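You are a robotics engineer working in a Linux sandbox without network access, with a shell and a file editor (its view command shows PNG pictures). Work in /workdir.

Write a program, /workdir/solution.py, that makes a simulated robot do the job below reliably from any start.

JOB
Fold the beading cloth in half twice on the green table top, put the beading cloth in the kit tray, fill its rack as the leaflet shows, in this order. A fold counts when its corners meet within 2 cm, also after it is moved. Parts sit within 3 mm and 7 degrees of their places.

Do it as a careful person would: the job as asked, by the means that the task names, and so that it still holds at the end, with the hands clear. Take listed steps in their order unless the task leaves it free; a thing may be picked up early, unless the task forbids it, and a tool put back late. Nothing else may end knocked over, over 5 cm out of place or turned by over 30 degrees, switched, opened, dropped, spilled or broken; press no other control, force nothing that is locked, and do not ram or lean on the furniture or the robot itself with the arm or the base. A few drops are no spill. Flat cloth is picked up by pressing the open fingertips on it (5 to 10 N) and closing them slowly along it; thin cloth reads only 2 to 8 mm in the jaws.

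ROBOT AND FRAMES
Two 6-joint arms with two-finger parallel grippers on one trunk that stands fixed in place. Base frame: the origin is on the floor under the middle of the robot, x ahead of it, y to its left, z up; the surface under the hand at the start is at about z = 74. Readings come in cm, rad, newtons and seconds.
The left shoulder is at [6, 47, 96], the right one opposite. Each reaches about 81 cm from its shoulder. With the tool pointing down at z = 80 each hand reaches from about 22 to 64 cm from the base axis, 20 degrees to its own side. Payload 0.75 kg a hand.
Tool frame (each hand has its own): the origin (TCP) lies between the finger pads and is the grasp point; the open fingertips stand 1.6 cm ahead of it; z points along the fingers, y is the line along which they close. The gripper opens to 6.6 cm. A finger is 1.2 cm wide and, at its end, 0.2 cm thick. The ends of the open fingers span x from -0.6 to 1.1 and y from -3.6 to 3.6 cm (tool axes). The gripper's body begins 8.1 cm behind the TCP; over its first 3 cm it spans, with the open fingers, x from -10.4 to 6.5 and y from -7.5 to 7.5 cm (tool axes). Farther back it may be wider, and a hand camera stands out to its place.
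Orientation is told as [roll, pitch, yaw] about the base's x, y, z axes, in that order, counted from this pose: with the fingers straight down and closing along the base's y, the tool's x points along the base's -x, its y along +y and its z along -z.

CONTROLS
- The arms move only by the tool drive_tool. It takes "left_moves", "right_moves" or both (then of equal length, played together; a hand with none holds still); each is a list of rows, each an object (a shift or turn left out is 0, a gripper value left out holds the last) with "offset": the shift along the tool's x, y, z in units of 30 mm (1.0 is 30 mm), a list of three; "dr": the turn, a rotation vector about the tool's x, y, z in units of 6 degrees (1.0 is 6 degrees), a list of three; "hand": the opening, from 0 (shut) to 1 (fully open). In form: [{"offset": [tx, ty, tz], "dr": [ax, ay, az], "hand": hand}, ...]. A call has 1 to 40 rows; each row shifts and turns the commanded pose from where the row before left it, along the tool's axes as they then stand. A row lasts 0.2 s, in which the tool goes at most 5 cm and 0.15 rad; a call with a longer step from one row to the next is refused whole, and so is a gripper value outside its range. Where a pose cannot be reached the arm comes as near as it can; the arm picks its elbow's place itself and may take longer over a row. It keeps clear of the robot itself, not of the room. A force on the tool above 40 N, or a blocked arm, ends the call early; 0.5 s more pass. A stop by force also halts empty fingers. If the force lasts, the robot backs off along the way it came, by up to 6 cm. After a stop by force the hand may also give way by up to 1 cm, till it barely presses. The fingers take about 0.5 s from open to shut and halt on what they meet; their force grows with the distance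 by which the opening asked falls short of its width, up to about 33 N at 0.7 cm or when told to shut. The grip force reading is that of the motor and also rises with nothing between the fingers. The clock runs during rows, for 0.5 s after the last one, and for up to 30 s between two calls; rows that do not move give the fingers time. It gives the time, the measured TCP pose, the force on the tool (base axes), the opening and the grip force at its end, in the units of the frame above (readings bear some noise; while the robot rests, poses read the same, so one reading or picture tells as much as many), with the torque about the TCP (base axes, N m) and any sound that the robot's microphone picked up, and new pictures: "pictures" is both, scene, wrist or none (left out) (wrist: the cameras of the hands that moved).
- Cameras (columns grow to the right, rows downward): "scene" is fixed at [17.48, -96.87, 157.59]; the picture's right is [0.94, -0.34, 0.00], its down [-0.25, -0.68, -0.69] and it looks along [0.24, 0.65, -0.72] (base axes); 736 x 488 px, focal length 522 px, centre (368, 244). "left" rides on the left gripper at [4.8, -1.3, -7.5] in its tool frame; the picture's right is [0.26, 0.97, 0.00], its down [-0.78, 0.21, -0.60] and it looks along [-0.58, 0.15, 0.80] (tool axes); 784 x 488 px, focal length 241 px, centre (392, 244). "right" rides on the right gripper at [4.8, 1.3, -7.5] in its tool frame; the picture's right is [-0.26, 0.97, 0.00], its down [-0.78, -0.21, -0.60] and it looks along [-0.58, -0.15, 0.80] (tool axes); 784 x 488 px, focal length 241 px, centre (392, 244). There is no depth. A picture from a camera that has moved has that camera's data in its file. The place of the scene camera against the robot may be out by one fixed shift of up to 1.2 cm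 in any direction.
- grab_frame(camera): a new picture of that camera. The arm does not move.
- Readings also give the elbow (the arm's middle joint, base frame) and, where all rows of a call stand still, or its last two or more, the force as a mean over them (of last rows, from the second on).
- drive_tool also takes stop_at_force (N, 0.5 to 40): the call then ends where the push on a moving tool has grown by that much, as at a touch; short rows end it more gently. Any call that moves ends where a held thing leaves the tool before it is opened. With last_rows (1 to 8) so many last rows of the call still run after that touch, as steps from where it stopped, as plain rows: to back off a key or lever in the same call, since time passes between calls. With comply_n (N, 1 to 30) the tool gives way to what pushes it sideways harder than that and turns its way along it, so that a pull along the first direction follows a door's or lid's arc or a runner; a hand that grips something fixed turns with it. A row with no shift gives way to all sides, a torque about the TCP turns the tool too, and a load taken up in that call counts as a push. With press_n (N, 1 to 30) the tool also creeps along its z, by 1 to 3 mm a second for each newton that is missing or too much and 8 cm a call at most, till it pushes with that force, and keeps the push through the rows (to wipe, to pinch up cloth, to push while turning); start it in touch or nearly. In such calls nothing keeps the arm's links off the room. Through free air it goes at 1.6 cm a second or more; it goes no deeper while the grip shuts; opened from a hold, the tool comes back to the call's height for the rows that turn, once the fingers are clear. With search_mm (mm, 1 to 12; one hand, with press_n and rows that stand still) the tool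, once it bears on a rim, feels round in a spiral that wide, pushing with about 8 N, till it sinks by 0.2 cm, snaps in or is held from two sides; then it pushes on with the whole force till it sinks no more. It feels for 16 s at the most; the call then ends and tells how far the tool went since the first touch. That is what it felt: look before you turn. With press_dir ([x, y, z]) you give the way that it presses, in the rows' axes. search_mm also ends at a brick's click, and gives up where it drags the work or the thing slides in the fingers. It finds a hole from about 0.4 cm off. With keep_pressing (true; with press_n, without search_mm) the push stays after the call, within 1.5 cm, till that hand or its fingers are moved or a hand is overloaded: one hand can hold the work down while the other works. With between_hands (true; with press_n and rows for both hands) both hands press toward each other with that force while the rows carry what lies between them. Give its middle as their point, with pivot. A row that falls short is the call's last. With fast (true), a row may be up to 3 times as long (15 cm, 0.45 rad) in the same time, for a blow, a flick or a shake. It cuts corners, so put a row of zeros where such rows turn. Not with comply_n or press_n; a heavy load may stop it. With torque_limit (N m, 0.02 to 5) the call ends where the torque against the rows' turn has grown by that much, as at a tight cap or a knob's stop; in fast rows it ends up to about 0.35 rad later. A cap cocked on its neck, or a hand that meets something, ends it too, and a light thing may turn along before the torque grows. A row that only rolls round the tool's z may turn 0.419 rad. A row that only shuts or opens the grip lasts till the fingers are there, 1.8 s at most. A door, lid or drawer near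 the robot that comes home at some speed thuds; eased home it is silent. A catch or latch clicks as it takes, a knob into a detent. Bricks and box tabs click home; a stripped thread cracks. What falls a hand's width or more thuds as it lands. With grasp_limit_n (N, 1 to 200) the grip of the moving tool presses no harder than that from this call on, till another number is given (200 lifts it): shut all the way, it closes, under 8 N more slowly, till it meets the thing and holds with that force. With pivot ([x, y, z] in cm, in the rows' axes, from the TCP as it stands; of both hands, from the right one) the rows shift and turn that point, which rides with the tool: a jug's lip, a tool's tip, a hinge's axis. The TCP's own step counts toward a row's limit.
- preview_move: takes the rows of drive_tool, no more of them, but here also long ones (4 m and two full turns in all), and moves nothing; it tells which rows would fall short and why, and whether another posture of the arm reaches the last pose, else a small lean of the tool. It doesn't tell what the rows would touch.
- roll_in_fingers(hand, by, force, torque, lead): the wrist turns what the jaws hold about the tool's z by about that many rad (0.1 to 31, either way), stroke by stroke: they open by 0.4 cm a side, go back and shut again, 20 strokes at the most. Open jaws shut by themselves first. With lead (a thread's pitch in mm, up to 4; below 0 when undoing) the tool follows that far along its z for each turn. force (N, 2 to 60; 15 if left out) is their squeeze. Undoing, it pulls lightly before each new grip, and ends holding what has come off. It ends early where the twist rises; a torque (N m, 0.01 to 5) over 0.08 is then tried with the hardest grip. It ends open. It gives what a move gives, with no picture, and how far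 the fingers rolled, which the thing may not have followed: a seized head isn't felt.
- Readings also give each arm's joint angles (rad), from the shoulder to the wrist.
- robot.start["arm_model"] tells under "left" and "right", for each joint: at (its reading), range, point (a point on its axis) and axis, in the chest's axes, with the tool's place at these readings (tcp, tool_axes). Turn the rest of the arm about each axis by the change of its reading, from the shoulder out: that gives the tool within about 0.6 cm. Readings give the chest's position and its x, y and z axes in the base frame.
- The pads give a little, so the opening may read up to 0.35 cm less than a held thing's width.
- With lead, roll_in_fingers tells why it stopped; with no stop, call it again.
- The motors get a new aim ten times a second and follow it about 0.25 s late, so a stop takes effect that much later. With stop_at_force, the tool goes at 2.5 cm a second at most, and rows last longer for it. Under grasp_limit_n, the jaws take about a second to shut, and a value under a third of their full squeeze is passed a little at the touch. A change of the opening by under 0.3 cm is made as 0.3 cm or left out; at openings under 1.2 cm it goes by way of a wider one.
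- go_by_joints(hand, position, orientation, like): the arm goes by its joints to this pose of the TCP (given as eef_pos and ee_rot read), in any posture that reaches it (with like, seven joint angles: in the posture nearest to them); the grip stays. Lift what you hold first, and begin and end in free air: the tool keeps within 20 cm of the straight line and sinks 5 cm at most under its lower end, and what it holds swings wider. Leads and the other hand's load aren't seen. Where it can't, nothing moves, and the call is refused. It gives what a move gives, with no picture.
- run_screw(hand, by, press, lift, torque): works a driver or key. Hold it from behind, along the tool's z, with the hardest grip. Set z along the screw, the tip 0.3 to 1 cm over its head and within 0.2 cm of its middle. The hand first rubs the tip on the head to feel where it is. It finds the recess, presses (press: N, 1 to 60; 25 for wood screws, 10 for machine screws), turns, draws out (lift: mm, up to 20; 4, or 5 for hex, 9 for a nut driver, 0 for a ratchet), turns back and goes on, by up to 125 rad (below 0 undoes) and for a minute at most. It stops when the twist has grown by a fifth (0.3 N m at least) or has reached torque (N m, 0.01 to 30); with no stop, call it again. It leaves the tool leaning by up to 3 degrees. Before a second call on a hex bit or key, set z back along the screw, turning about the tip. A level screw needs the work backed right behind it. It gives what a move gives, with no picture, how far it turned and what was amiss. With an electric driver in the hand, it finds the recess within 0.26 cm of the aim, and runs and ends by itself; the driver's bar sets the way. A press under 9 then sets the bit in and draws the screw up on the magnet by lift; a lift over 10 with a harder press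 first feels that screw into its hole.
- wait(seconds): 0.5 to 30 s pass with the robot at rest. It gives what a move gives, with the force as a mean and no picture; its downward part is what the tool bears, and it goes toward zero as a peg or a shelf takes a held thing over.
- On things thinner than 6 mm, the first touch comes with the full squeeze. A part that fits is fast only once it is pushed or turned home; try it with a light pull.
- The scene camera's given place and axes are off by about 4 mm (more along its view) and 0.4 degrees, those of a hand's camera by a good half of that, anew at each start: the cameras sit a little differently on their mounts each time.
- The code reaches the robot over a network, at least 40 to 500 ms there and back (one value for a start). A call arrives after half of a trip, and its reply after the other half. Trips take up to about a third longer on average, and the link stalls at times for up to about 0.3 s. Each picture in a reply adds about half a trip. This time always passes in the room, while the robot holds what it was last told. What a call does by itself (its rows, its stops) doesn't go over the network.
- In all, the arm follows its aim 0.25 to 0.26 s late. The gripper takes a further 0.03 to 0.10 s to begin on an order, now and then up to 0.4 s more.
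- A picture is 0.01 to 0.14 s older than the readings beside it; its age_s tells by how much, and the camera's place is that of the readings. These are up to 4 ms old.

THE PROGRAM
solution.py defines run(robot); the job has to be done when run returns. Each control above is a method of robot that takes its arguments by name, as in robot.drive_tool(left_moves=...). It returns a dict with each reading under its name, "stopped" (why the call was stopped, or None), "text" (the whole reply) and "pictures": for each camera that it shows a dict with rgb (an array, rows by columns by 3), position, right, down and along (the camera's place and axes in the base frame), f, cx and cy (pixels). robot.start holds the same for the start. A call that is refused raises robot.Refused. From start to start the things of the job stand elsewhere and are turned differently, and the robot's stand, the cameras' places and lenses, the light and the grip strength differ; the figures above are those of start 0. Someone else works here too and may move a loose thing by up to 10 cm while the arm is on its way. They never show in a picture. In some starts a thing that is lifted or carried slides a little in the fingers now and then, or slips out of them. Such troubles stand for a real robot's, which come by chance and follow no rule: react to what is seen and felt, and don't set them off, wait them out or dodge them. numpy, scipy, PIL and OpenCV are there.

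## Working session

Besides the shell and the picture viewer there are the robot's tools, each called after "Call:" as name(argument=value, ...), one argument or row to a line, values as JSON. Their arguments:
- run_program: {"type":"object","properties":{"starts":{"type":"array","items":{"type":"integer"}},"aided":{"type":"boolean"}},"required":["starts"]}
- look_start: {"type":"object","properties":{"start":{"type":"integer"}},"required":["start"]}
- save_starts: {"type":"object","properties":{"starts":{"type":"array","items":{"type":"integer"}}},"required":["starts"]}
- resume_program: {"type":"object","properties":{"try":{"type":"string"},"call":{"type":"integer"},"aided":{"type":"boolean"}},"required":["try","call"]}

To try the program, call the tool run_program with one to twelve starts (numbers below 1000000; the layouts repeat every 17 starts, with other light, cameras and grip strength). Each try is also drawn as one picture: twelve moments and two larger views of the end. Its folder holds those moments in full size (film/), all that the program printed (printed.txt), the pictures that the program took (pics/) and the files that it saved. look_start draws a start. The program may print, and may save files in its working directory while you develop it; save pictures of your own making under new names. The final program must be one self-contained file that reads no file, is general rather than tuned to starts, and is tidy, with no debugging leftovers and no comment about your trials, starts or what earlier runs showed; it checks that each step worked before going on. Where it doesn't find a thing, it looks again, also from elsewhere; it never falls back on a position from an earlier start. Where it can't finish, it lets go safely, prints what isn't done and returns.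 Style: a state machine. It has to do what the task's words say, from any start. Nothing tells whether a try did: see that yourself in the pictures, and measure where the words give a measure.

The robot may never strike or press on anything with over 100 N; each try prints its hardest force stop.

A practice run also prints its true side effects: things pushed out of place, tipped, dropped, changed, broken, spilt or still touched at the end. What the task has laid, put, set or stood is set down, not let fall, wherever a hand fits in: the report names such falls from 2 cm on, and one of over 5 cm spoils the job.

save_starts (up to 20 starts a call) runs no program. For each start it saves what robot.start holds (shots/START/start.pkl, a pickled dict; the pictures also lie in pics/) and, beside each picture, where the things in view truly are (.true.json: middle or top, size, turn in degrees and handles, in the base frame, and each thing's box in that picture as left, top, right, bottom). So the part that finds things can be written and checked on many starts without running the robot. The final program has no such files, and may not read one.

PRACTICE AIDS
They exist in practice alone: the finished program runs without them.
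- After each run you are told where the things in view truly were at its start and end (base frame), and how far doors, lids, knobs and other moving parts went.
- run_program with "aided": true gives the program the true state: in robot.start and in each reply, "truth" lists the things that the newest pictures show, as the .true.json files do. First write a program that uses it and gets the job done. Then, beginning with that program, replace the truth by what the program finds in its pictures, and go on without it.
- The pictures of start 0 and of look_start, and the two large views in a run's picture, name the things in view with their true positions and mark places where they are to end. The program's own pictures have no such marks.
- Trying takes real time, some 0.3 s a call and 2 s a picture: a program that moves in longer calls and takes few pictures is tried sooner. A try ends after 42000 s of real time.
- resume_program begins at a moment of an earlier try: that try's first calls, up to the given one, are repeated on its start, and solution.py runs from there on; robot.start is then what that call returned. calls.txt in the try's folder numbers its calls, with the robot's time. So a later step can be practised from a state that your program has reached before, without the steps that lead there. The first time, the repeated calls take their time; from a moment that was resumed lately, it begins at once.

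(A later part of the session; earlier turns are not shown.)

```bash
cd /workdir; cat src/a_base.py src/b_view.py
```

```text
"""Fold the beading cloth twice, lay it in the kit tray and fill the tray's rack.

The arms' readings are several degrees off, so each hand calibrates itself on
the edges of the table and the tray, and every grasp and insertion is guided
by the hand's own camera.  Lengths are in cm and in the base frame.
"""
from collections import Counter
from enum import Enum, auto
from functools import cached_property

import cv2
import numpy as np
from scipy.spatial.transform import Rotation
import pickle, time  #DBG
T0 = time.time()  #DBG
np.set_printoptions(precision=2, suppress=True, linewidth=170)  #DBG
def dbg(*a):  #DBG
    with open("log.txt", "a") as f:  #DBG
        print(*a, file=f)  #DBG

# ---------------------------------------------------------------- the robot

SIDES = ("left", "right")
SIGN = {"left": 1.0, "right": -1.0}
OTHER = {"left": "right", "right": "left"}
AHEAD, LEFT, UP = np.eye(3)
POINTING_DOWN = np.diag([-1.0, 1.0, -1.0])
UPPER_ARM, FOREARM, HAND = 30.58, 30.0, 19.97
JAW = 6.6  # widest opening
TIP = 1.65  # fingertips ahead of the TCP
PAD = np.array([0.25, 0.0, 0.8])  # the middle between the pads
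USUAL_POSTURE = [0.65, 0.3, 0.0, 1.4, 0.0, 1.45, 0.65]
PARKED = {side: (np.array([31.0, 29.0 * SIGN[side], 96.0]), POINTING_DOWN) for side in SIDES}

# The right hand's camera in its tool frame; the left one is its mirror image.
CAMERA_AT = np.array([4.76, 1.27, -7.52])
CAMERA_AXES = np.array([[-0.2555, 0.9668, 0.0], [-0.7756, -0.205, -0.597], [-0.5772, -0.1525, 0.8022]]).T

# The +y finger of a shut hand: its straight edges, and two hulls that cover it.
FINGER_EDGES = np.array([[[0.764, 0.063, 1.730], [1.310, 1.359, -1.068]],
                         [[-0.189, 0.012, 1.559], [-2.084, 0.532, -3.722]]])
FINGER_HULLS = (np.array([[0.76, 0.06, 1.75], [-0.19, 0.0, 1.58], [1.9, 2.5, -3.9], [-2.55, 0.6, -5.7],
                          [-2.0, 0.9, -6.0], [1.9, 0.6, -4.5], [-1.9, 2.4, -3.9]]),
                np.array([[2.3, 2.9, -4.2], [2.4, 1.9, -4.25], [2.95, 2.2, -5.07], [2.86, 2.5, -5.3],
                          [2.6, 2.65, -5.7], [2.1, 2.65, -7.0], [-2.0, 0.9, -6.0], [-2.0, 0.9, -9.0],
                          [-2.0, 2.9, -4.2]]))

# The undersides of the gripper's rail, camera and housing.
BODY_HULLS = tuple(np.array([[x, y, z] for x in xs for y in (-half, half)])
                   for xs, half, z in (((-3.5, 3.5), 7.5, -8.0), ((3.5, 6.5), 3.5, -7.0), ((-10.4, -3.5), 2.5, -10.0)))

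# --------------------------------------------------------------- the things

TABLE_Z = 74.0
TABLE_HALF = np.array([30.0, 60.0])

# The tray's frame starts at the middle of the rack's outer edge, x into the tray.
TRAY_LENGTH, TRAY_HALF, RACK_DEPTH = 32.0, 12.0, 8.0
RACK_Z, RIM_Z, TRAY_FLOOR_Z = TABLE_Z + 2.5, TABLE_Z + 2.1, TABLE_Z + 0.5
WELL, WELL_HALF = np.array([20.0, 0.0]), 11.3  # where the cloth goes
RACK_X, PIN_Y, PIN_Z = 3.53, -5.23, RACK_Z + 4.6
HOLES = {"red tube": (9.91, 1.25), "green tube": (6.02, 1.25), "blue tube": (2.135, 1.25),
         "needle case": (-1.555, 0.84), "wax": (-9.49, 1.79)}  # y and radius

# Each part's place (y, height of its foot, height of the way in), in the order of the leaflet's steps.
SEATS = {**{name: (HOLES[name][0], RACK_Z - 1.85, RACK_Z) for name in list(HOLES)[:4]},
         "purple bobbin": (PIN_Y, RACK_Z - 0.1, PIN_Z), "black bobbin": (PIN_Y, RACK_Z + 2.1, PIN_Z),
         "wax": (HOLES["wax"][0], RACK_Z - 1.85, RACK_Z)}

# Each part's height and its sections (from, to, radius, look).
SHAPES = {**{f"{colour} tube": (6.4, ((0.23, 5.23, 1.1, f"{colour} beads"), (5.23, 6.3, 1.22, colour)))
             for colour in ("red", "green", "blue")},
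          "needle case": (6.5, ((0.28, 6.3, 0.775, "brown"),)),
          **{f"{colour} bobbin": (2.2, ((0.26, 1.8, 1.37, colour), (1.8, 2.18, 1.35, "white")))
             for colour in ("purple", "black")},
          "wax": (3.4, ((0.15, 3.23, 1.73, "yellow"),)),
          "pin": (4.6, ((0.0, 4.6, 0.35, "brown"),))}

CLOTH_SIDE = 32.3


class Trouble(Exception):
    """A step did not work out and the job cannot go on."""


class Interrupted(Exception):
    """A move was cut short, or a held thing has left the fingers: time to look again."""


# ----------------------------------------------------------------- geometry

def norm(v):
    return np.linalg.norm(v, axis=-1)


def unit(v):
    v = np.asarray(v, float)
    return v / np.maximum(norm(v), 1e-9)[..., None]


def turn(vector):
    return Rotation.from_rotvec(vector).as_matrix()


def turn_between(a, b):
    """Rotation vector, in the outer frame, that takes orientation a to b."""
    return Rotation.from_matrix(b @ a.T).as_rotvec()


def turn_onto(a, b):
    """The least rotation that takes direction a to b."""
    return turn(unit(np.cross(a, b)) * np.arccos(np.clip(a @ b, -1, 1)))


def heading(v):
    return float(np.arctan2(v[1], v[0]))


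def toward(angle):
    return np.array([np.cos(angle), np.sin(angle), 0.0])


def wrap(angle, period=2 * np.pi):
    return (angle + period / 2) % period - period / 2


def at_height(p, z):
    return np.array([p[0], p[1], z], float)


def attitude(yaw, lean=0.0, lean_to=0.0):
    """Tool axes with this yaw, the fingers leaning from straight down toward heading lean_to."""
    return turn(np.cross(toward(lean_to), UP) * lean) @ turn(UP * yaw) @ POINTING_DOWN


def circle(centre, radius, axis=UP, count=24):
    """Points and tangents of a circle that runs anticlockwise about its axis."""
    u = unit(np.cross([0.31, 0.95, 0.02], axis))
    v = np.cross(axis, u)
    a = np.linspace(0, 2 * np.pi, count, endpoint=False)[:, None]
    return centre + radius * (np.cos(a) * u + np.sin(a) * v), np.cos(a) * v - np.sin(a) * u


def segment(a, b, count):
    """Points and tangents along a straight edge."""
    a, b = np.asarray(a, float), np.asarray(b, float)
    t = (np.arange(count)[:, None] + 0.5) / count
    return a + t * (b - a), np.tile(unit(b - a), (count, 1))


def from_frame(frame, points):
    """Points given in a frame (x, y, yaw) on the table, as seen in the base frame."""
    return np.asarray(points, float) @ turn(UP * frame[2]).T + [frame[0], frame[1], 0.0]


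def into_frame(frame, points):
    return (np.asarray(points, float) - [frame[0], frame[1], 0.0]) @ turn(UP * frame[2])


def shoulder(side):
    return np.array([6.0, 47.0 * SIGN[side], 96.0])


def stretch(side, p, R):
    """Distance from shoulder to wrist that this tool pose needs."""
    return float(norm(p - R[:, 2] * HAND - shoulder(side)))


def reaching(side, tip, R, axis, most=57.5):
    """A pose with the fingertips at tip, leaning about axis just enough to be in reach."""
    for angle in np.radians(np.arange(0, 61, 2)):
        poses = [(tip - Q[:, 2] * TIP, Q) for Q in (turn(axis * s * angle) @ R for s in (1, -1))]
        best = min(poses, key=lambda pose: stretch(side, *pose))
        if stretch(side, *best) < most:
            break
    return best


def arm_joints(side, p, R):
    """Axes and places of the six joints for a tool pose."""
    base, wrist = shoulder(side), p - R[:, 2] * HAND
    across = unit(np.cross(UP, wrist - base))
    span = min(stretch(side, p, R), UPPER_ARM + FOREARM - 0.01)
    rise = np.arccos((UPPER_ARM ** 2 + span ** 2 - FOREARM ** 2) / (2 * UPPER_ARM * span))
    elbow = base + UPPER_ARM * turn(-across * rise) @ unit(wrist - base)
    forearm = unit(wrist - elbow)
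    axes = [UP, across, across, forearm, unit(np.cross(forearm, R[:, 2])), R[:, 2]]
    return np.array(axes), np.array([base, base, elbow, wrist, wrist, wrist])


def wrist_is_easy(side, p, R):
    """Whether this tool pose keeps the wrist clear of its straight, singular posture and of its stops."""
    _, across, _, forearm, bend, _ = arm_joints(side, p, R)[0]
    return -0.45 < forearm @ R[:, 2] < 0.93 and bend @ across > -0.3 and bend @ R[:, 1] > -0.6


def project(points, centre, axes, lens):
    q = (np.asarray(points, float) - centre) @ axes
    return q[..., :2] / np.maximum(q[..., 2:], 0.3) * lens[0] + lens[1:]


def robust_fit(misfit, x, mean, precision, scale, rounds=4):
    """Gauss-Newton on misfit(x) with Cauchy weights and a Gaussian prior.

    Returns x and the information that the misfits alone hold about it.
    """
    information = np.zeros_like(precision)
    for _ in range(rounds):
        e = misfit(x)
        J = np.array([misfit(x + d) - e for d in np.eye(len(x)) * 1e-5]).T / 1e-5
        w = 1.0 / (scale ** 2 + e ** 2)
        information = J.T @ (J * w[:, None])
        x = x - np.linalg.solve(information + precision, J.T @ (e * w) + precision @ (x - mean))
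    return x, information


# ----------------------------------------------------------------- pictures

def sample(image, uv):
    """Bilinear samples of an image at an array of pixel positions."""
    uv = np.asarray(uv, np.float32)
    flat = uv.reshape(uv.shape[0], -1, 2)
    out = cv2.remap(image, flat[..., 0], flat[..., 1], cv2.INTER_LINEAR, borderMode=cv2.BORDER_REPLICATE)
    return out.reshape(uv.shape[:-1] + image.shape[2:])


def scan(image, uv, normal, reach):
    """Find the steepest rise of an image along each normal, within reach pixels.

    For a colour image it is the steepest change.  Returns offsets and strengths.
    """
    reach = np.broadcast_to(reach, len(uv))[:, None]
    far = np.ceil(reach.max()) + 1.5
    s = np.arange(-far, far + 0.1, 0.5)
    along = normal[:, None, ::-1] * [-1, 1]
    line = uv[:, None] + normal[:, None] * s[None, :, None]
    profile = sum(sample(image, line + k * along) for k in (-1, 0, 1)) / 3
    rise, s = profile[:, 4:] - profile[:, :-4], s[2:-2]
    if rise.ndim == 3:
        rise = norm(rise)
    best = np.argmax(rise * (1 - 0.4 * (s / reach) ** 2) * (abs(s) <= reach), axis=1).clip(1, len(s) - 2)
    a, b, c = (rise[np.arange(len(uv)), best + k] for k in (-1, 0, 1))
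    shift = np.clip(0.5 * (a - c) / np.minimum(a - 2 * b + c, -1e-6), -1, 1)
    return s[best] + 0.5 * shift, b * ((b >= a) & (b >= c))


class View:
    """A picture with its camera's pose and its colours measured against the table's green."""

    def __init__(self, picture, green=(-0.085, -0.2)):
        self.lens = np.array([picture["f"], picture["cx"] - 0.5, picture["cy"] - 0.5])
        self.centre = np.array(picture["position"], float)
        self.axes = np.array([picture["right"], picture["down"], picture["along"]], float).T
        self.rgb = cv2.GaussianBlur(picture["rgb"].astype(np.float32), (0, 0), 0.7)
        log = np.log(self.rgb + 10)
        red, blue = log[..., 0] - log[..., 1], log[..., 2] - log[..., 1]
        for width in (0.1, 0.05):
            table = (abs(red - green[0]) < 0.7 * width) & (abs(blue - green[1]) < width) & (self.rgb[..., 1] > 70)
            if table.sum() > 3000:
                green = (float(np.median(red[table])), float(np.median(blue[table])))
        self.green = green
        self.level = float(np.median(self.rgb[..., 1][table])) if table.sum() > 3000 else 170.0
        self.glare = np.clip((self.rgb[..., 0] - 244) / 9, 0, 1)  # where the red is clipped, it is truly stronger
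        self.red, self.blue, self.light = red - green[0] + 0.12 * self.glare, blue - green[1], log.mean(axis=2)
        self.tint = np.minimum(np.hypot(self.red, 0.7 * self.blue), 0.2)
        self.blind = np.zeros(red.shape, np.uint8)
        self.slid = False  # whether the held part shows elsewhere than before
        self.rack_fit, self.tray_share = 0, 0.0  # how many hole edges, and what share of the tray's, were found

    def pixel(self, points):
        return project(points, self.centre, self.axes, self.lens)

    def on_plane(self, uv, z):
        """Where the rays of these pixels meet the level plane at height z."""
        uv = np.asarray(uv, float)
        ray = np.concatenate([(uv - self.lens[1:]) / self.lens[0], np.ones(uv.shape[:-1] + (1,))], -1) @ self.axes.T
        return self.centre + ray * (z - self.centre[2]) / np.minimum(ray[..., 2:], -1e-3)

    def open_at(self, uv):
        """Which pixels lie in the picture and clear of the fingers."""
        u, v = np.round(uv[..., 0]).astype(int), np.round(uv[..., 1]).astype(int)
        rows, columns = self.blind.shape
        inside = (u > 2) & (u < columns - 3) & (v > 2) & (v < rows - 3)
        return inside & (self.blind[v.clip(0, rows - 1), u.clip(0, columns - 1)] == 0)

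    def sees(self, points):
        return self.open_at(self.pixel(points)) & ((points - self.centre) @ self.axes[:, 2] > 1.5)

    def edge_normals(self, points, tangents):
        """Pixels of edge points and the normals to their left in the picture."""
        uv = self.pixel(points)
        along = unit(self.pixel(points + 0.01 * tangents) - uv)
        return uv, along[:, ::-1] * [1, -1]

    def from_above(self, image, grid):
        """An image resampled at a grid of points, and where the grid is in sight."""
        return sample(image.astype(np.float32), self.pixel(grid)), self.sees(grid)

    def is_table(self):
        return (self.tint < 0.075) & (self.rgb[..., 1] > 0.25 * self.level)

    def is_cloth(self):
        """Orange that is deeper than the tray's wood; a sheen on the cloth lowers the bar for bright pixels."""
        r, b = self.red, self.blue
        orange, depth = (r > 0.33) & (b < -0.2 + 0.11 * self.glare) & (r + b < 0.55) & (r + b > -0.2), r - b
        body = cv2.erode((orange & (depth > 0.6)).astype(np.uint8), np.ones((9, 9), np.uint8)) > 0
        usual = np.median(depth[body]) if body.sum() > 500 else 1.25
        return orange & (depth > np.where(self.rgb[..., 0] < 0.9 * self.level, 0.78, 0.445 + 0.22 * usual - 0.08 * self.glare))

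    def is_wood(self):
        r, b = self.red, self.blue
        return (r > 0.085) & (r < 0.4) & (b < 0.08 + 0.08 * self.glare) & (self.rgb[..., 1] > 0.4 * self.level)

    @cached_property
    def looks(self):
        """For each look that a part can have: 1 where a pixel has it, down to -1 where it has not."""
        r, b = self.red, self.blue
        bright = np.log((self.rgb.max(axis=2) + 10) / (self.level + 10))
        shade, ochre = self.is_table() & (bright < -0.2), (r > 0.08) & (r < 0.42 + 0.12 * self.glare)
        tests = {  # the plain colour, then what a glint or the glass makes of it
            "red": ((r > 0.62) & (b > -0.12), (r > 0.28) & (b > 0.05) & (b < 0.3)),
            "green": ((r < -0.25) & (b < -0.12) & (bright > -0.8), (r < -0.09) & (b < -0.02)),
            "blue": ((b > 0.38) & (r < 0.05) & (bright > -0.8), (b > 0.3) & (r < 0.05)),
            "purple": ((r > 0.18) & (b > 0.3), False),
            "yellow": ((b < -0.3) & ochre, (b < -0.17) & ochre & (bright > 0)),
            "white": ((r > 0.05) & (r < 0.2 + 0.09 * self.glare) & (b > 0.02) & (b < 0.25) & (bright > -0.7)
                      | (self.rgb.min(axis=2) > 235), False),
            "black": ((bright < -1.0) & (abs(r) < 0.2) & (abs(b) < 0.22), False),
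            "brown": ((r > 0.08) & (r < 0.6) & (b > -0.4) & (b < 0.17) & (bright < -0.3),
                      (r > 0.12) & (r < 0.6) & (abs(b) < 0.17) & (bright < 0.05)),
            "red beads": ((r > 0.06) & (abs(b) < 0.25), False),
            "green beads": ((r < -0.05) & (b < -0.03), False),
            "blue beads": ((b > 0.05) & (r < 0.06), False)}
        looks = {}
        for look, (plain, faint) in tests.items():
            mirrors = shade & (look == "brown" or look.endswith("beads"))
            looks[look] = np.select([plain, faint & ~plain, mirrors], [1.0, 0.5, -0.15], -1.0).astype(np.float32)
        return looks


def level_grid(low, high, cell, z):
    """Points of a level grid, rows along x and columns along y."""
    x, y = np.meshgrid(np.arange(low[0], high[0], cell), np.arange(low[1], high[1], cell), indexing="ij")
    return np.stack([x, y, np.full(x.shape, z)], axis=-1)


def place_finger(points, opening, sign):
    return (points + [0.0, opening / 2, 0.0]) * [1.0, sign, 1.0]


def mounted_camera(side, error):
    """A hand camera's place and axes in the tool frame, given the error of its mount."""
    mirror = np.array([1.0, -SIGN[side], 1.0])
    axes = mirror[:, None] * CAMERA_AXES * [mirror[1], 1.0, 1.0]
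    return CAMERA_AT * mirror + error[:3], turn(error[3:]) @ Rotation.from_matrix(axes).as_matrix()


def fit_mount(side, shots):
    """The error of a camera's mount, from the finger edges in (view, opening) pairs."""
    error = np.zeros(6)
    precision = np.diag(np.array([0.2, 0.2, 0.2, 0.003, 0.003, 0.003]) ** -2.0)
    for reach in (14, 9, 5, 3, 2):
        found = []
        for view, opening in shots:
            view.centre, view.axes = mounted_camera(side, error)
            for sign in (1, -1):
                edges = place_finger(FINGER_EDGES, opening, sign)
                for a, b in (*edges, edges[:, 0]):
                    points, tangents = segment(a, b, int(3 + 4 * norm(b - a)))
                    uv, normal = view.edge_normals(points, tangents)
                    normal *= np.sign(normal[0] @ (uv[0] - view.pixel(edges.mean(axis=(0, 1)))))
                    offset, strength = scan(np.log(view.rgb.mean(axis=2) + 40), uv, normal, reach)
                    found.append(np.hstack([points, uv + normal * offset[:, None], normal])[strength > 0.15])
        points, uv, normal = np.split(np.vstack(found), [3, 5], axis=1)
        error, _ = robust_fit(
            lambda e: ((project(points, *mounted_camera(side, e), shots[0][0].lens) - uv) * normal).sum(axis=1),
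            error, np.zeros(6), precision, reach / 4)
    return error
```

```bash
cd /workdir; cat src/c_world.py src/d_rig.py
```

```text
# -------------------------------------------------------------- calibration

class World:
    """Kalman filter over both arms' errors and the poses of the table and the tray."""

    ARM_SPREAD = np.array([0.045] * 6 + [0.008] * 4 + [0.4] * 3 + [0.25] * 9)
    PLAY = np.array([0.12, 0.12, 0.1, 0.004, 0.004, 0.004])  # what no model of the arm foretells

    def __init__(self):
        n = len(self.ARM_SPREAD)
        self.slots = {"left": slice(0, n), "right": slice(n, 2 * n)}
        self.state = np.zeros(2 * n + 6)
        self.spread = np.diag(np.r_[self.ARM_SPREAD, self.ARM_SPREAD, 4.0, 4.0, 0.06, 1.0, 1.0, 0.04] ** 2)
        self.mount = {side: mounted_camera(side, np.zeros(6)) for side in SIDES}
        self.table_found = self.tray_found = False
        self.filled = set()  # the parts that sit in the rack
        self.rest = {side: np.zeros(6) for side in SIDES}  # the play that each hand's last picture showed
        for side in SIDES:  # the TCP is known to be read nearly right
            A = np.zeros((3, len(self.state)))
            A[:, self.slots[side]] = self.error_terms(side, np.array([40.0, 20.0 * SIGN[side], 85.0]), attitude(0))[:3]
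            gain = self.spread @ A.T @ np.linalg.inv(A @ self.spread @ A.T + 0.5 ** 2 * np.eye(3))
            self.spread -= gain @ A @ self.spread

    @property
    def table(self):
        return self.state[-6:-3]

    @property
    def tray(self):
        return self.state[-3:]

    @staticmethod
    def error_terms(side, p, R):
        """How joint offsets, sag and a smooth position error shift and turn the tool."""
        axes, places = arm_joints(side, p, R)
        joints = np.vstack([np.cross(axes, p - places).T, axes.T])
        weight = p - 10 * R[:, 2] - 4 * R[:, 0]
        load = (np.cross(weight - places, -UP) * axes).sum(axis=1) / [1, 45, 30, 5, 5, 1]
        where = (p - [40.0, 20.0 * SIGN[side], 85.0]) / 20
        field = np.kron(np.r_[1.0, where], np.eye(3))
        return np.hstack([joints, (joints * load)[:, 1:5], np.vstack([field, 0 * field])])

    def error(self, side, p, R):
        return self.error_terms(side, p, R) @ self.state[self.slots[side]] + self.rest[side]

    def true_pose(self, side, p, R):
        e = self.error(side, p, R)
        return p + e[:3], turn(e[3:]) @ R

    def read_pose(self, side, p, R):
        """The reading at which the tool truly has this pose."""
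        q, Q = p, R
        for _ in range(2):
            e = self.error(side, q, Q)
            q, Q = p - e[:3], turn(-e[3:]) @ R
        return q, Q

    def camera(self, side, p, R):
        centre, axes = self.mount[side]
        return p + R @ centre, R @ axes

    def on_table(self, points, margin=0.0):
        return (abs(into_frame(self.table, points)[..., :2]) < TABLE_HALF - margin).all(axis=-1)

    def in_tray(self, points, margin=0.0):
        local = into_frame(self.tray, points)
        return (abs(local[..., 0] - TRAY_LENGTH / 2) < TRAY_LENGTH / 2 + margin) & (abs(local[..., 1]) < TRAY_HALF + margin)

    def floor(self, points):
        """The height of what lies under points: the table, the rack, the tray's rim or its floor."""
        local = into_frame(self.tray, points)
        well = (abs(local[..., :2] - WELL) < WELL_HALF).all(axis=-1)
        return np.select([~self.in_tray(points), well, local[..., 0] < RACK_DEPTH], [TABLE_Z, TRAY_FLOOR_Z, RACK_Z], RIM_Z)

    def set_tray(self, pose):
        self.state[-3:] = pose
        self.spread[-3:, :] = self.spread[:, -3:] = 0.0
        self.spread[-3:, -3:] = np.diag([0.7, 0.7, 0.025]) ** 2
        self.tray_found = True

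    def doubt_tray(self, shift):
        """Allow for the tray having slid by about this much."""
        self.spread[-3:, -3:] += np.diag([shift, shift, shift / 25]) ** 2

    def seat(self, name):
        """A part as it sits in its place."""
        return Part(name, from_frame(self.tray, [RACK_X, *SEATS[name][:2]]))

    def on_rack(self):
        """All that stands up from the rack."""
        pin = Part("pin", from_frame(self.tray, [RACK_X, PIN_Y, RACK_Z]))
        return [pin] + [self.seat(name) for name in self.filled] if self.tray_found else []

    def edges(self, view):
        """Known edges as (kind, points, tangents) in their own frames, outside to the left."""
        (x, y), z = TABLE_HALF, TABLE_Z - 0.1
        eye = into_frame(self.table, view.centre)
        out = [("table", *segment((-x, y, z), (x, y, z), 50)), ("table", *segment((x, -y, z), (-x, -y, z), 50)),
               ("seam", *segment((x, y, z), (x, -y, z), 80))]
        if eye[0] > -x:
            out.append(("table", *segment((-x, -y, z), (-x, y, z), 120)))
        if self.tray_found:
            eye, w = into_frame(self.tray, view.centre), TRAY_HALF
            near = RACK_Z if eye[0] > 0 else TABLE_Z
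            out.append(("tray", *segment((0, -w, near), (0, w, near), 30)))
            for s in (1, -1):
                if s * eye[1] < w:
                    for a, b, top in ((0, RACK_DEPTH, RACK_Z), (RACK_DEPTH + 1, TRAY_LENGTH, RIM_Z)):
                        out.append(("tray", *segment(*[(a, s * w, top), (b, s * w, top)][::s], int(b - a))))
            for name, (y, radius) in HOLES.items():
                if name not in self.filled:
                    points, tangents = circle(np.array([RACK_X, y, RACK_Z]), radius)
                    out.append(("hole", points, -tangents))
        return out

    def locate(self, side, view, p, R, learn):
        """Fit a picture's true tool pose to the known edges; view.tool gets it, and the calibration may learn from it."""
        A = np.zeros((12, len(self.state)))
        A[:6, self.slots[side]] = self.error_terms(side, p, R)
        A[6:, -6:] = np.eye(6)
        mean = A @ self.state
        prior = A @ self.spread @ A.T + np.diag(np.r_[self.PLAY, np.zeros(6)] ** 2)
        precision = np.linalg.inv(prior)

        def pixels(z, points, on_tray):
            placed = np.where(on_tray[:, None], from_frame(z[9:], points), from_frame(z[6:9], points))
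            return project(placed, *self.camera(side, p + z[:3], turn(z[3:6]) @ R), view.lens)

        def settle(z):
            view.tool = (p + z[:3], turn(z[3:6]) @ R)
            view.centre, view.axes = self.camera(side, *view.tool)

        z, spread, information = mean, prior, np.zeros((12, 12))
        settle(z)
        edges = self.edges(view)
        kinds = np.concatenate([[kind] * len(points) for kind, points, _ in edges])
        points, tangents = (np.vstack([edge[k] for edge in edges]) for k in (1, 2))
        on_tray = (kinds == "tray") | (kinds == "hole")
        for least in (4.0, 4.0, 3.0, 2.5, 2.0):
            uv = pixels(z, points, on_tray)
            normal = unit(pixels(z, points + 0.01 * tangents, on_tray) - uv)[:, ::-1] * [1, -1]
            J = np.array([((pixels(z + d, points, on_tray) - uv) * normal).sum(axis=1) for d in np.eye(12) * 1e-5]).T / 1e-5
            reach = least + 3 * np.sqrt(((J @ spread) * J).sum(axis=1))
            placed = np.where(on_tray[:, None], from_frame(z[9:], points), from_frame(z[6:9], points))
            span = view.lens[0] / norm(placed - view.centre)
            usable = view.sees(placed) & (reach < np.where(kinds == "hole", 1.3 * span, np.where(on_tray, 45, 150)))
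            found, hit = self.find_edges(view, kinds, uv, normal, np.minimum(reach, 70), usable)
            if hit.sum() < 12:
                break
            scale = np.maximum(reach[hit] / 4, 0.7)
            for shrink in (2.0, 1.0, 0.5):
                z, information = robust_fit(
                    lambda x: ((pixels(x, points[hit], on_tray[hit]) - found[hit]) * normal[hit]).sum(axis=1),
                    z, mean, precision, np.maximum(scale * shrink, 0.7), rounds=2)
            information *= 0.25  # neighbouring edge points share their errors
            spread = np.linalg.inv(precision + 0.3 * information)
            settle(z)
            close = hit & (abs(((pixels(z, points, on_tray) - found) * normal).sum(axis=1)) < 1.2)
            view.rack_fit = int((close & (kinds == "hole")).sum())
            view.tray_share = (close & on_tray).sum() / max((view.sees(placed) & on_tray).sum(), 1)
            view.fit = (int(close.sum()), int(hit.sum()), int(usable.sum()), found[close], found[hit & ~close])  #DBG
        view.z, view.info, view.surprise = z, information, z - mean  #DBG
        if learn:
            gain = self.spread @ A.T @ precision
            self.state = self.state + gain @ (z - mean)
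            self.spread = self.spread - gain @ (prior - np.linalg.inv(precision + information)) @ gain.T
            self.rest[side] = z[:6] - A[:6] @ self.state

    @staticmethod
    def find_edges(view, kinds, uv, normal, reach, usable):
        """Search across each edge for the change of colour that belongs to its kind."""
        found, hit = uv.copy(), np.zeros(len(uv), bool)
        looks = {"table": (view.tint, 0.035), "seam": (view.blue.clip(0, 0.3), 0.045),
                 "tray": (-view.red.clip(0, 0.25), 0.04), "hole": (view.light, 0.15)}
        table, cloth = view.is_table().astype(np.float32), view.is_cloth().astype(np.float32)
        for kind, (image, least) in looks.items():
            i = np.flatnonzero(usable & (kinds == kind))
            if len(i) == 0:
                continue
            offset, strength = scan(image, uv[i], normal[i], reach[i])
            found[i] = uv[i] + normal[i] * offset[:, None]
            aside = (2.5 if kind == "hole" else 4.0) * normal[i]
            inner, outer = found[i] - aside, found[i] + aside
            good = (strength > least) & view.open_at(inner) & view.open_at(outer)
            good &= (sample(cloth, inner) < 0.5) | (kind == "hole")
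            if kind == "table":
                good &= (sample(table, inner) > 0.5) & (sample(table, outer) < 0.5) & (sample(cloth, outer) < 0.5)
                good &= sample(view.rgb[..., 1], outer) < 248
            elif kind == "seam":
                good &= (sample(table, inner) > 0.5) & (sample(view.blue, outer) > 0.12) & (sample(view.red, outer) < 0.04)
            elif kind == "tray":
                good &= sample(view.red, outer) < 0.07
            else:
                good &= sample(view.is_wood().astype(np.float32), outer) + (sample(view.rgb[..., 1], outer) > 240) > 0.5
            hit[i] = good
        return found, hit

    def find_table(self, views):
        """Lay the table's rectangle over the green that the pictures show."""
        cell = 1.0
        grid = level_grid((-30, -130), (150, 130), cell, TABLE_Z)
        votes = np.zeros(grid.shape[:2], np.float32)
        for view in views:
            green, seen = view.from_above(view.is_table(), grid)
            unclear = (view.rgb.max(axis=2) < 0.35 * view.level) | (view.rgb[..., 1] > 248) | view.is_cloth()
            votes += seen * (green - 0.4 * (1 - green) * (1 - view.from_above(unclear, grid)[0]))
        size = np.round(2 * TABLE_HALF / cell).astype(int)
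        score = cv2.boxFilter(votes, -1, (int(size[1]), int(size[0])), normalize=False, borderType=cv2.BORDER_CONSTANT)
        if score.max() < 400:
            return False
        best = score > score.max() - 10
        self.state[-6:-3] = np.r_[grid[best].mean(axis=0)[:2], 0.0]
        self.table_found = True
        return True

    def search_tray(self, views):
        """The poses at which the tray's outline best covers the wood on the table, the likeliest first."""
        cell, peaks, poses = 0.4, [], []
        local = level_grid((-3, -TRAY_HALF - 3), (TRAY_LENGTH + 3, TRAY_HALF + 3), cell, RIM_Z)
        inside = (abs(local[..., 0] - TRAY_LENGTH / 2) < TRAY_LENGTH / 2) & (abs(local[..., 1]) < TRAY_HALF)
        template = np.where(inside, 1.0, -1.5).astype(np.float32)
        for y, radius in HOLES.values():
            template[np.hypot(local[..., 0] - RACK_X, local[..., 1] - y) < radius] = -3.0
        wood = [(view.is_wood() & (view.rgb[..., 0] > 0.8 * view.level)) * 1.0 - view.is_table() for view in views]
        for yaw in self.table[2] + np.radians(np.arange(-24, 25, 2)):
            grid = from_frame((*self.table[:2], yaw), level_grid((-40, -68), (40, 68), cell, RIM_Z))
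            votes = np.mean([np.multiply(*view.from_above(image, grid)) for view, image in zip(views, wood)], axis=0)
            score = cv2.matchTemplate(votes * self.on_table(grid), template, cv2.TM_CCORR) * cell ** 2
            for i, j in np.argwhere((score == cv2.dilate(score, np.ones((41, 41), np.uint8))) & (score > 60)):
                peaks.append((score[i, j], np.r_[(grid[i, j] - turn(UP * yaw) @ local[0, 0])[:2], yaw]))
        for score, pose in sorted(peaks, key=lambda peak: -peak[0]):
            if all(norm((pose - other)[:2]) > 10 for other in poses):
                poses.append(pose)
                dbg("tray score", round(score), pose)  #DBG
        return poses[:4]

# ------------------------------------------------------------------- motion

class Rig:
    """Both arms, moved in true poses, and their calibrated cameras."""

    def __init__(self, robot):
        self.robot, self.reply, self.world = robot, robot.start, World()
        self.green = {side: (-0.085, -0.2) for side in SIDES}
        self.aim = {side: self.reading(side) for side in SIDES}  # the commanded poses, as read
        self.held = dict.fromkeys(SIDES)  # the part in each hand, in the tool frame
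        self.calls = 0  #DBG
        self.truth = robot.start.get("truth")  #DBG

    def reading(self, side):
        R = Rotation.from_euler("xyz", self.reply[side + "_ee_rot"]).as_matrix() @ POINTING_DOWN
        return np.array(self.reply[side + "_eef_pos"]), R

    def pose(self, side):
        return self.world.true_pose(side, *self.reading(side))

    def tip(self, side):
        p, R = self.pose(side)
        return p + R[:, 2] * TIP

    def opening(self, side):
        return self.reply[side + "_opening"]

    def row_axes(self, side, direction):
        """A true direction in the axes of the hand's rows."""
        p, R = self.pose(side)
        (a, Q), (b, _) = (self.world.read_pose(side, q, R) for q in (p, p + direction))
        return Q.T @ (b - a)

    def catch_up(self, *sides):
        """Count further moves from where the hands have got to, so that their sag is made up for."""
        for side in sides:
            self.aim[side] = self.reading(side)

    def drive(self, rows, **options):
        """Play each side's rows; returns why the arms stopped early, or None."""
        count = max(len(r) for r in rows.values())
        for first in range(0, count, 40):
            chunk = {side: (r + [{}] * (count - len(r)))[first:first + 40] for side, r in rows.items()}
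            extras = {key: value for key, value in options.items() if key != "pictures" or first + 40 >= count}
            self.reply = self.robot.drive_tool(**{side + "_moves": r for side, r in chunk.items()}, **extras)
            stopped = self.reply["stopped"]
            for side, played in chunk.items():
                p, R = self.aim[side]
                for row in played:
                    p, R = p + R @ row.get("offset", (0, 0, 0)) * 3, R @ turn(np.radians(row.get("dr", (0, 0, 0))) * 6)
                q, Q = self.reading(side)
                behind = max(norm(p - q), 15 * norm(turn_between(Q, R)))
                self.aim[side] = (q, Q) if stopped or "press_n" in options or behind > 2.5 else (p, R)
                if behind > 4.0 and "press_n" not in options:
                    stopped = stopped or f"the {side} arm fell short"
                    dbg("SHORT", side, p - q, np.degrees(turn_between(Q, R)), self.reply[side + "_joint angles"], self.reply["text"][:300].replace("\n", " "))  #DBG
            self.calls += 1  #DBG
            self.truth = self.reply.get("truth") or self.truth  #DBG
            dbg(f"  [{self.calls}] t{self.reply['t']} w{time.time() - T0:.0f} n{count}", *[f"{s[0]} {self.pose(s)[0]} {np.degrees(self.pose(s)[1][2, 1]):.2f} F{self.reply[s + '_wrist_force'][2]} T{(self.pose(s)[1].T @ self.reply[s + '_torque'])[0]:.2f} o{self.opening(s)} g{self.reply[s + '_gripper_force']}" for s in rows], *options.keys(), self.reply["stopped"] or "")  #DBG
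            for side, part in self.held.items():
                if part and self.opening(side) < part.radius:
                    self.held[side] = None
                    raise Interrupted(f"the {part.name} has slipped out")
            if stopped:
                break
        return stopped

    def rows(self, ways, step=3.5, jaw=None, swing=0.14):
        """Rows that take the hands together through their lists of true poses.

        A pose may have the jaws' opening as a third item; jaw sets it at once.
        """
        rows = {side: [] for side in ways}
        now = {side: self.aim[side] for side in ways}
        width = {side: self.opening(side) for side in ways}
        for stage in zip(*ways.values()):
            goals = {side: self.world.read_pose(side, *pose[:2]) for side, pose in zip(ways, stage)}
            legs = {side: (p - now[side][0], now[side][1].T @ turn_between(now[side][1], R)) for side, (p, R) in goals.items()}
            count = int(max(np.ceil(max(norm(d) / step, norm(w) / min(swing, 0.05 * step), 1)) for d, w in legs.values()))
            for (side, (d, w)), pose in zip(legs.items(), stage):
                for i in range(count):
                    R = now[side][1] @ turn(w * i / count)
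                    row = {"offset": (R.T @ d / count / 3).tolist(), "dr": (np.degrees(w) / count / 6).tolist()}
                    if len(pose) > 2:
                        row["hand"] = float(np.clip(np.interp(i + 1, [0, count], [width[side], pose[2]]) / JAW, 0, 1))
                    elif jaw is not None:
                        row["hand"] = float(np.clip(jaw / JAW, 0, 1))
                    rows[side].append(row)
                width[side] = pose[2] if len(pose) > 2 else width[side]
            now = goals
        return rows

    def move(self, ways, step=3.5, jaw=None, rest=0, **options):
        stopped = self.drive({side: r + [{}] * rest for side, r in self.rows(ways, step, jaw).items()}, **options)
        if stopped:
            raise Interrupted(stopped)

    def can_move(self, ways):
        """Whether the arms could follow these ways; nothing moves."""
        rows = self.rows(ways, step=9.0, swing=0.35)
        try:
            text = self.robot.preview_move(**{side + "_moves": r for side, r in rows.items()})["text"]
        except self.robot.Refused:
            dbg("PREVIEW refused")  #DBG
            return False
        dbg("PREVIEW", text[:230].replace("\n", " "))  #DBG
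        return "fall short" not in text

    def untangle(self, side):
        """Park an arm by its joints if its wrist has flipped over or is near a stop."""
        *_, roll, bend, twist = self.reply[side + "_joint angles"]
        if abs(roll) > 1.9 or bend < 0.3 or abs(twist) > 2.95:
            p, R = self.world.read_pose(side, *PARKED[side])
            angles = Rotation.from_matrix(R @ POINTING_DOWN).as_euler("xyz")
            self.reply = self.robot.go_by_joints(hand=side, position=p.tolist(), orientation=angles.tolist(), like=USUAL_POSTURE)
            self.catch_up(side)
            self.calls += 1; dbg("UNTANGLED", side, self.pose(side)[0], self.reply[side + "_joint angles"], self.reply["text"][:200].replace("\n", " "))  #DBG

    def jaws(self, side, width, **options):
        return self.drive({side: [{"hand": float(np.clip(width / JAW, 0, 1))}] * 2}, **options)

    def press(self, rows, force, **options):
        """Play each side's rows, or so many still ones, while the hands press straight down."""
        down = np.mean([self.row_axes(side, -UP) for side in rows], axis=0)
        rows = {side: [{}] * r if isinstance(r, int) else r for side, r in rows.items()}
        return self.drive(rows, press_n=force, press_dir=unit(down).tolist(), **options)

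    @staticmethod
    def backed_off(side, p, R, rise):
        """A pose a little above this one, from which every joint comes down the same way."""
        axes, places = arm_joints(side, p, R)
        J = np.vstack([np.cross(axes, p - places).T, axes.T])
        back = np.linalg.lstsq(J, np.r_[UP * rise, 0, 0, 0], rcond=1e-3)[0]
        back[[1, 2, 4]] = np.where(back[[1, 2, 4]] < 0, -1, 1) * np.maximum(abs(back[[1, 2, 4]]), 0.018)
        back[[0, 3, 5]] = 0.014, -0.025, 0.03
        d, w = np.split(J @ back, 2)
        return p + d, turn(w) @ R

    def settle(self, goals, within=0.15, tries=4, rise=1.0, **options):
        """Bring the hands exactly to their true poses; returns whether they are there.

        Each try comes down the same way, so friction holds the joints back
        alike and even a very small correction is followed.
        """
        for _ in range(tries):
            backs = {side: self.backed_off(side, p, R, rise) for side, (p, R) in goals.items()}
            ways = {side: [backs[side], backs[side], goal, goal, goal] for side, goal in goals.items()}
            self.move(ways, step=2.5, **options)
            self.catch_up(*goals)
            dbg("     settle", {s[0]: (p - self.pose(s)[0], np.degrees(turn_between(self.pose(s)[1], R))) for s, (p, R) in goals.items()})  #DBG
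            goals = {side: (p, R) for side, (p, R) in goals.items()
                     if max(norm(p - self.pose(side)[0]), 20 * norm(turn_between(self.pose(side)[1], R))) > within}
            if not goals:
                return True
        return False

    def view(self, side, refit=True, learn=True):
        """The hand's picture in the last reply, with the held part and the hand's pose fitted to it."""
        if side not in self.reply["pictures"]:
            raise Interrupted("no picture came")
        view = View(self.reply["pictures"][side], self.green[side])
        self.green[side] = view.green
        view.centre, view.axes = self.world.mount[side]
        for sign in (1, -1):
            for hull in FINGER_HULLS:
                outline = np.round(view.pixel(place_finger(hull, self.opening(side), sign))).astype(np.int32)
                cv2.fillConvexPoly(view.blind, cv2.convexHull(outline), 1)
        view.blind = cv2.dilate(view.blind, np.ones((5, 5), np.uint8))
        fingers = np.packbits(view.blind)  #DBG
        if self.held[side]:
            view.slid = not self.held[side].trace(view) > (0.85 if refit else 0.45) * self.held[side].score > 0
            dbg("     held?", "%.2f of %.2f" % (self.held[side].trace(view), self.held[side].score))  #DBG
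            if view.slid and refit:
                self.held[side] = in_the_jaws(self.held[side], view)
            self.held[side].cover(view, 0.08)
        view.tool = self.pose(side)
        view.centre, view.axes = self.world.camera(side, *view.tool)
        if self.world.table_found:
            blind = view.blind.copy()
            for part in self.world.on_rack():
                part.cover(view, 0.25)
            self.world.locate(side, view, *self.reading(side), learn)
            view.blind = blind
            dbg("     view", side, getattr(view, "fit", [0] * 3)[:3], view.rack_fit, "%.2f" % view.tray_share, view.surprise[:3], np.degrees(view.surprise[3:6]), view.surprise[9:])  #DBG
        pickle.dump(dict(side=side, pic=self.reply["pictures"][side], centre=view.centre, axes=view.axes, tool=view.tool, blind=fingers, opening=self.opening(side), reading=self.reading(side), truth=self.truth, world=self.world.__dict__, held=self.held[side] and self.held[side].__dict__, fit=getattr(view, "fit", None)), open(f"v{self.calls:03d}_{side}.pkl", "wb"))  #DBG
        return view

    def look(self, ways, **options):
        """Move, come to rest and return each moved hand's view."""
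        self.move(ways, pictures="wrist", **{"rest": 2, **options})
        return {side: self.view(side) for side in ways}
```

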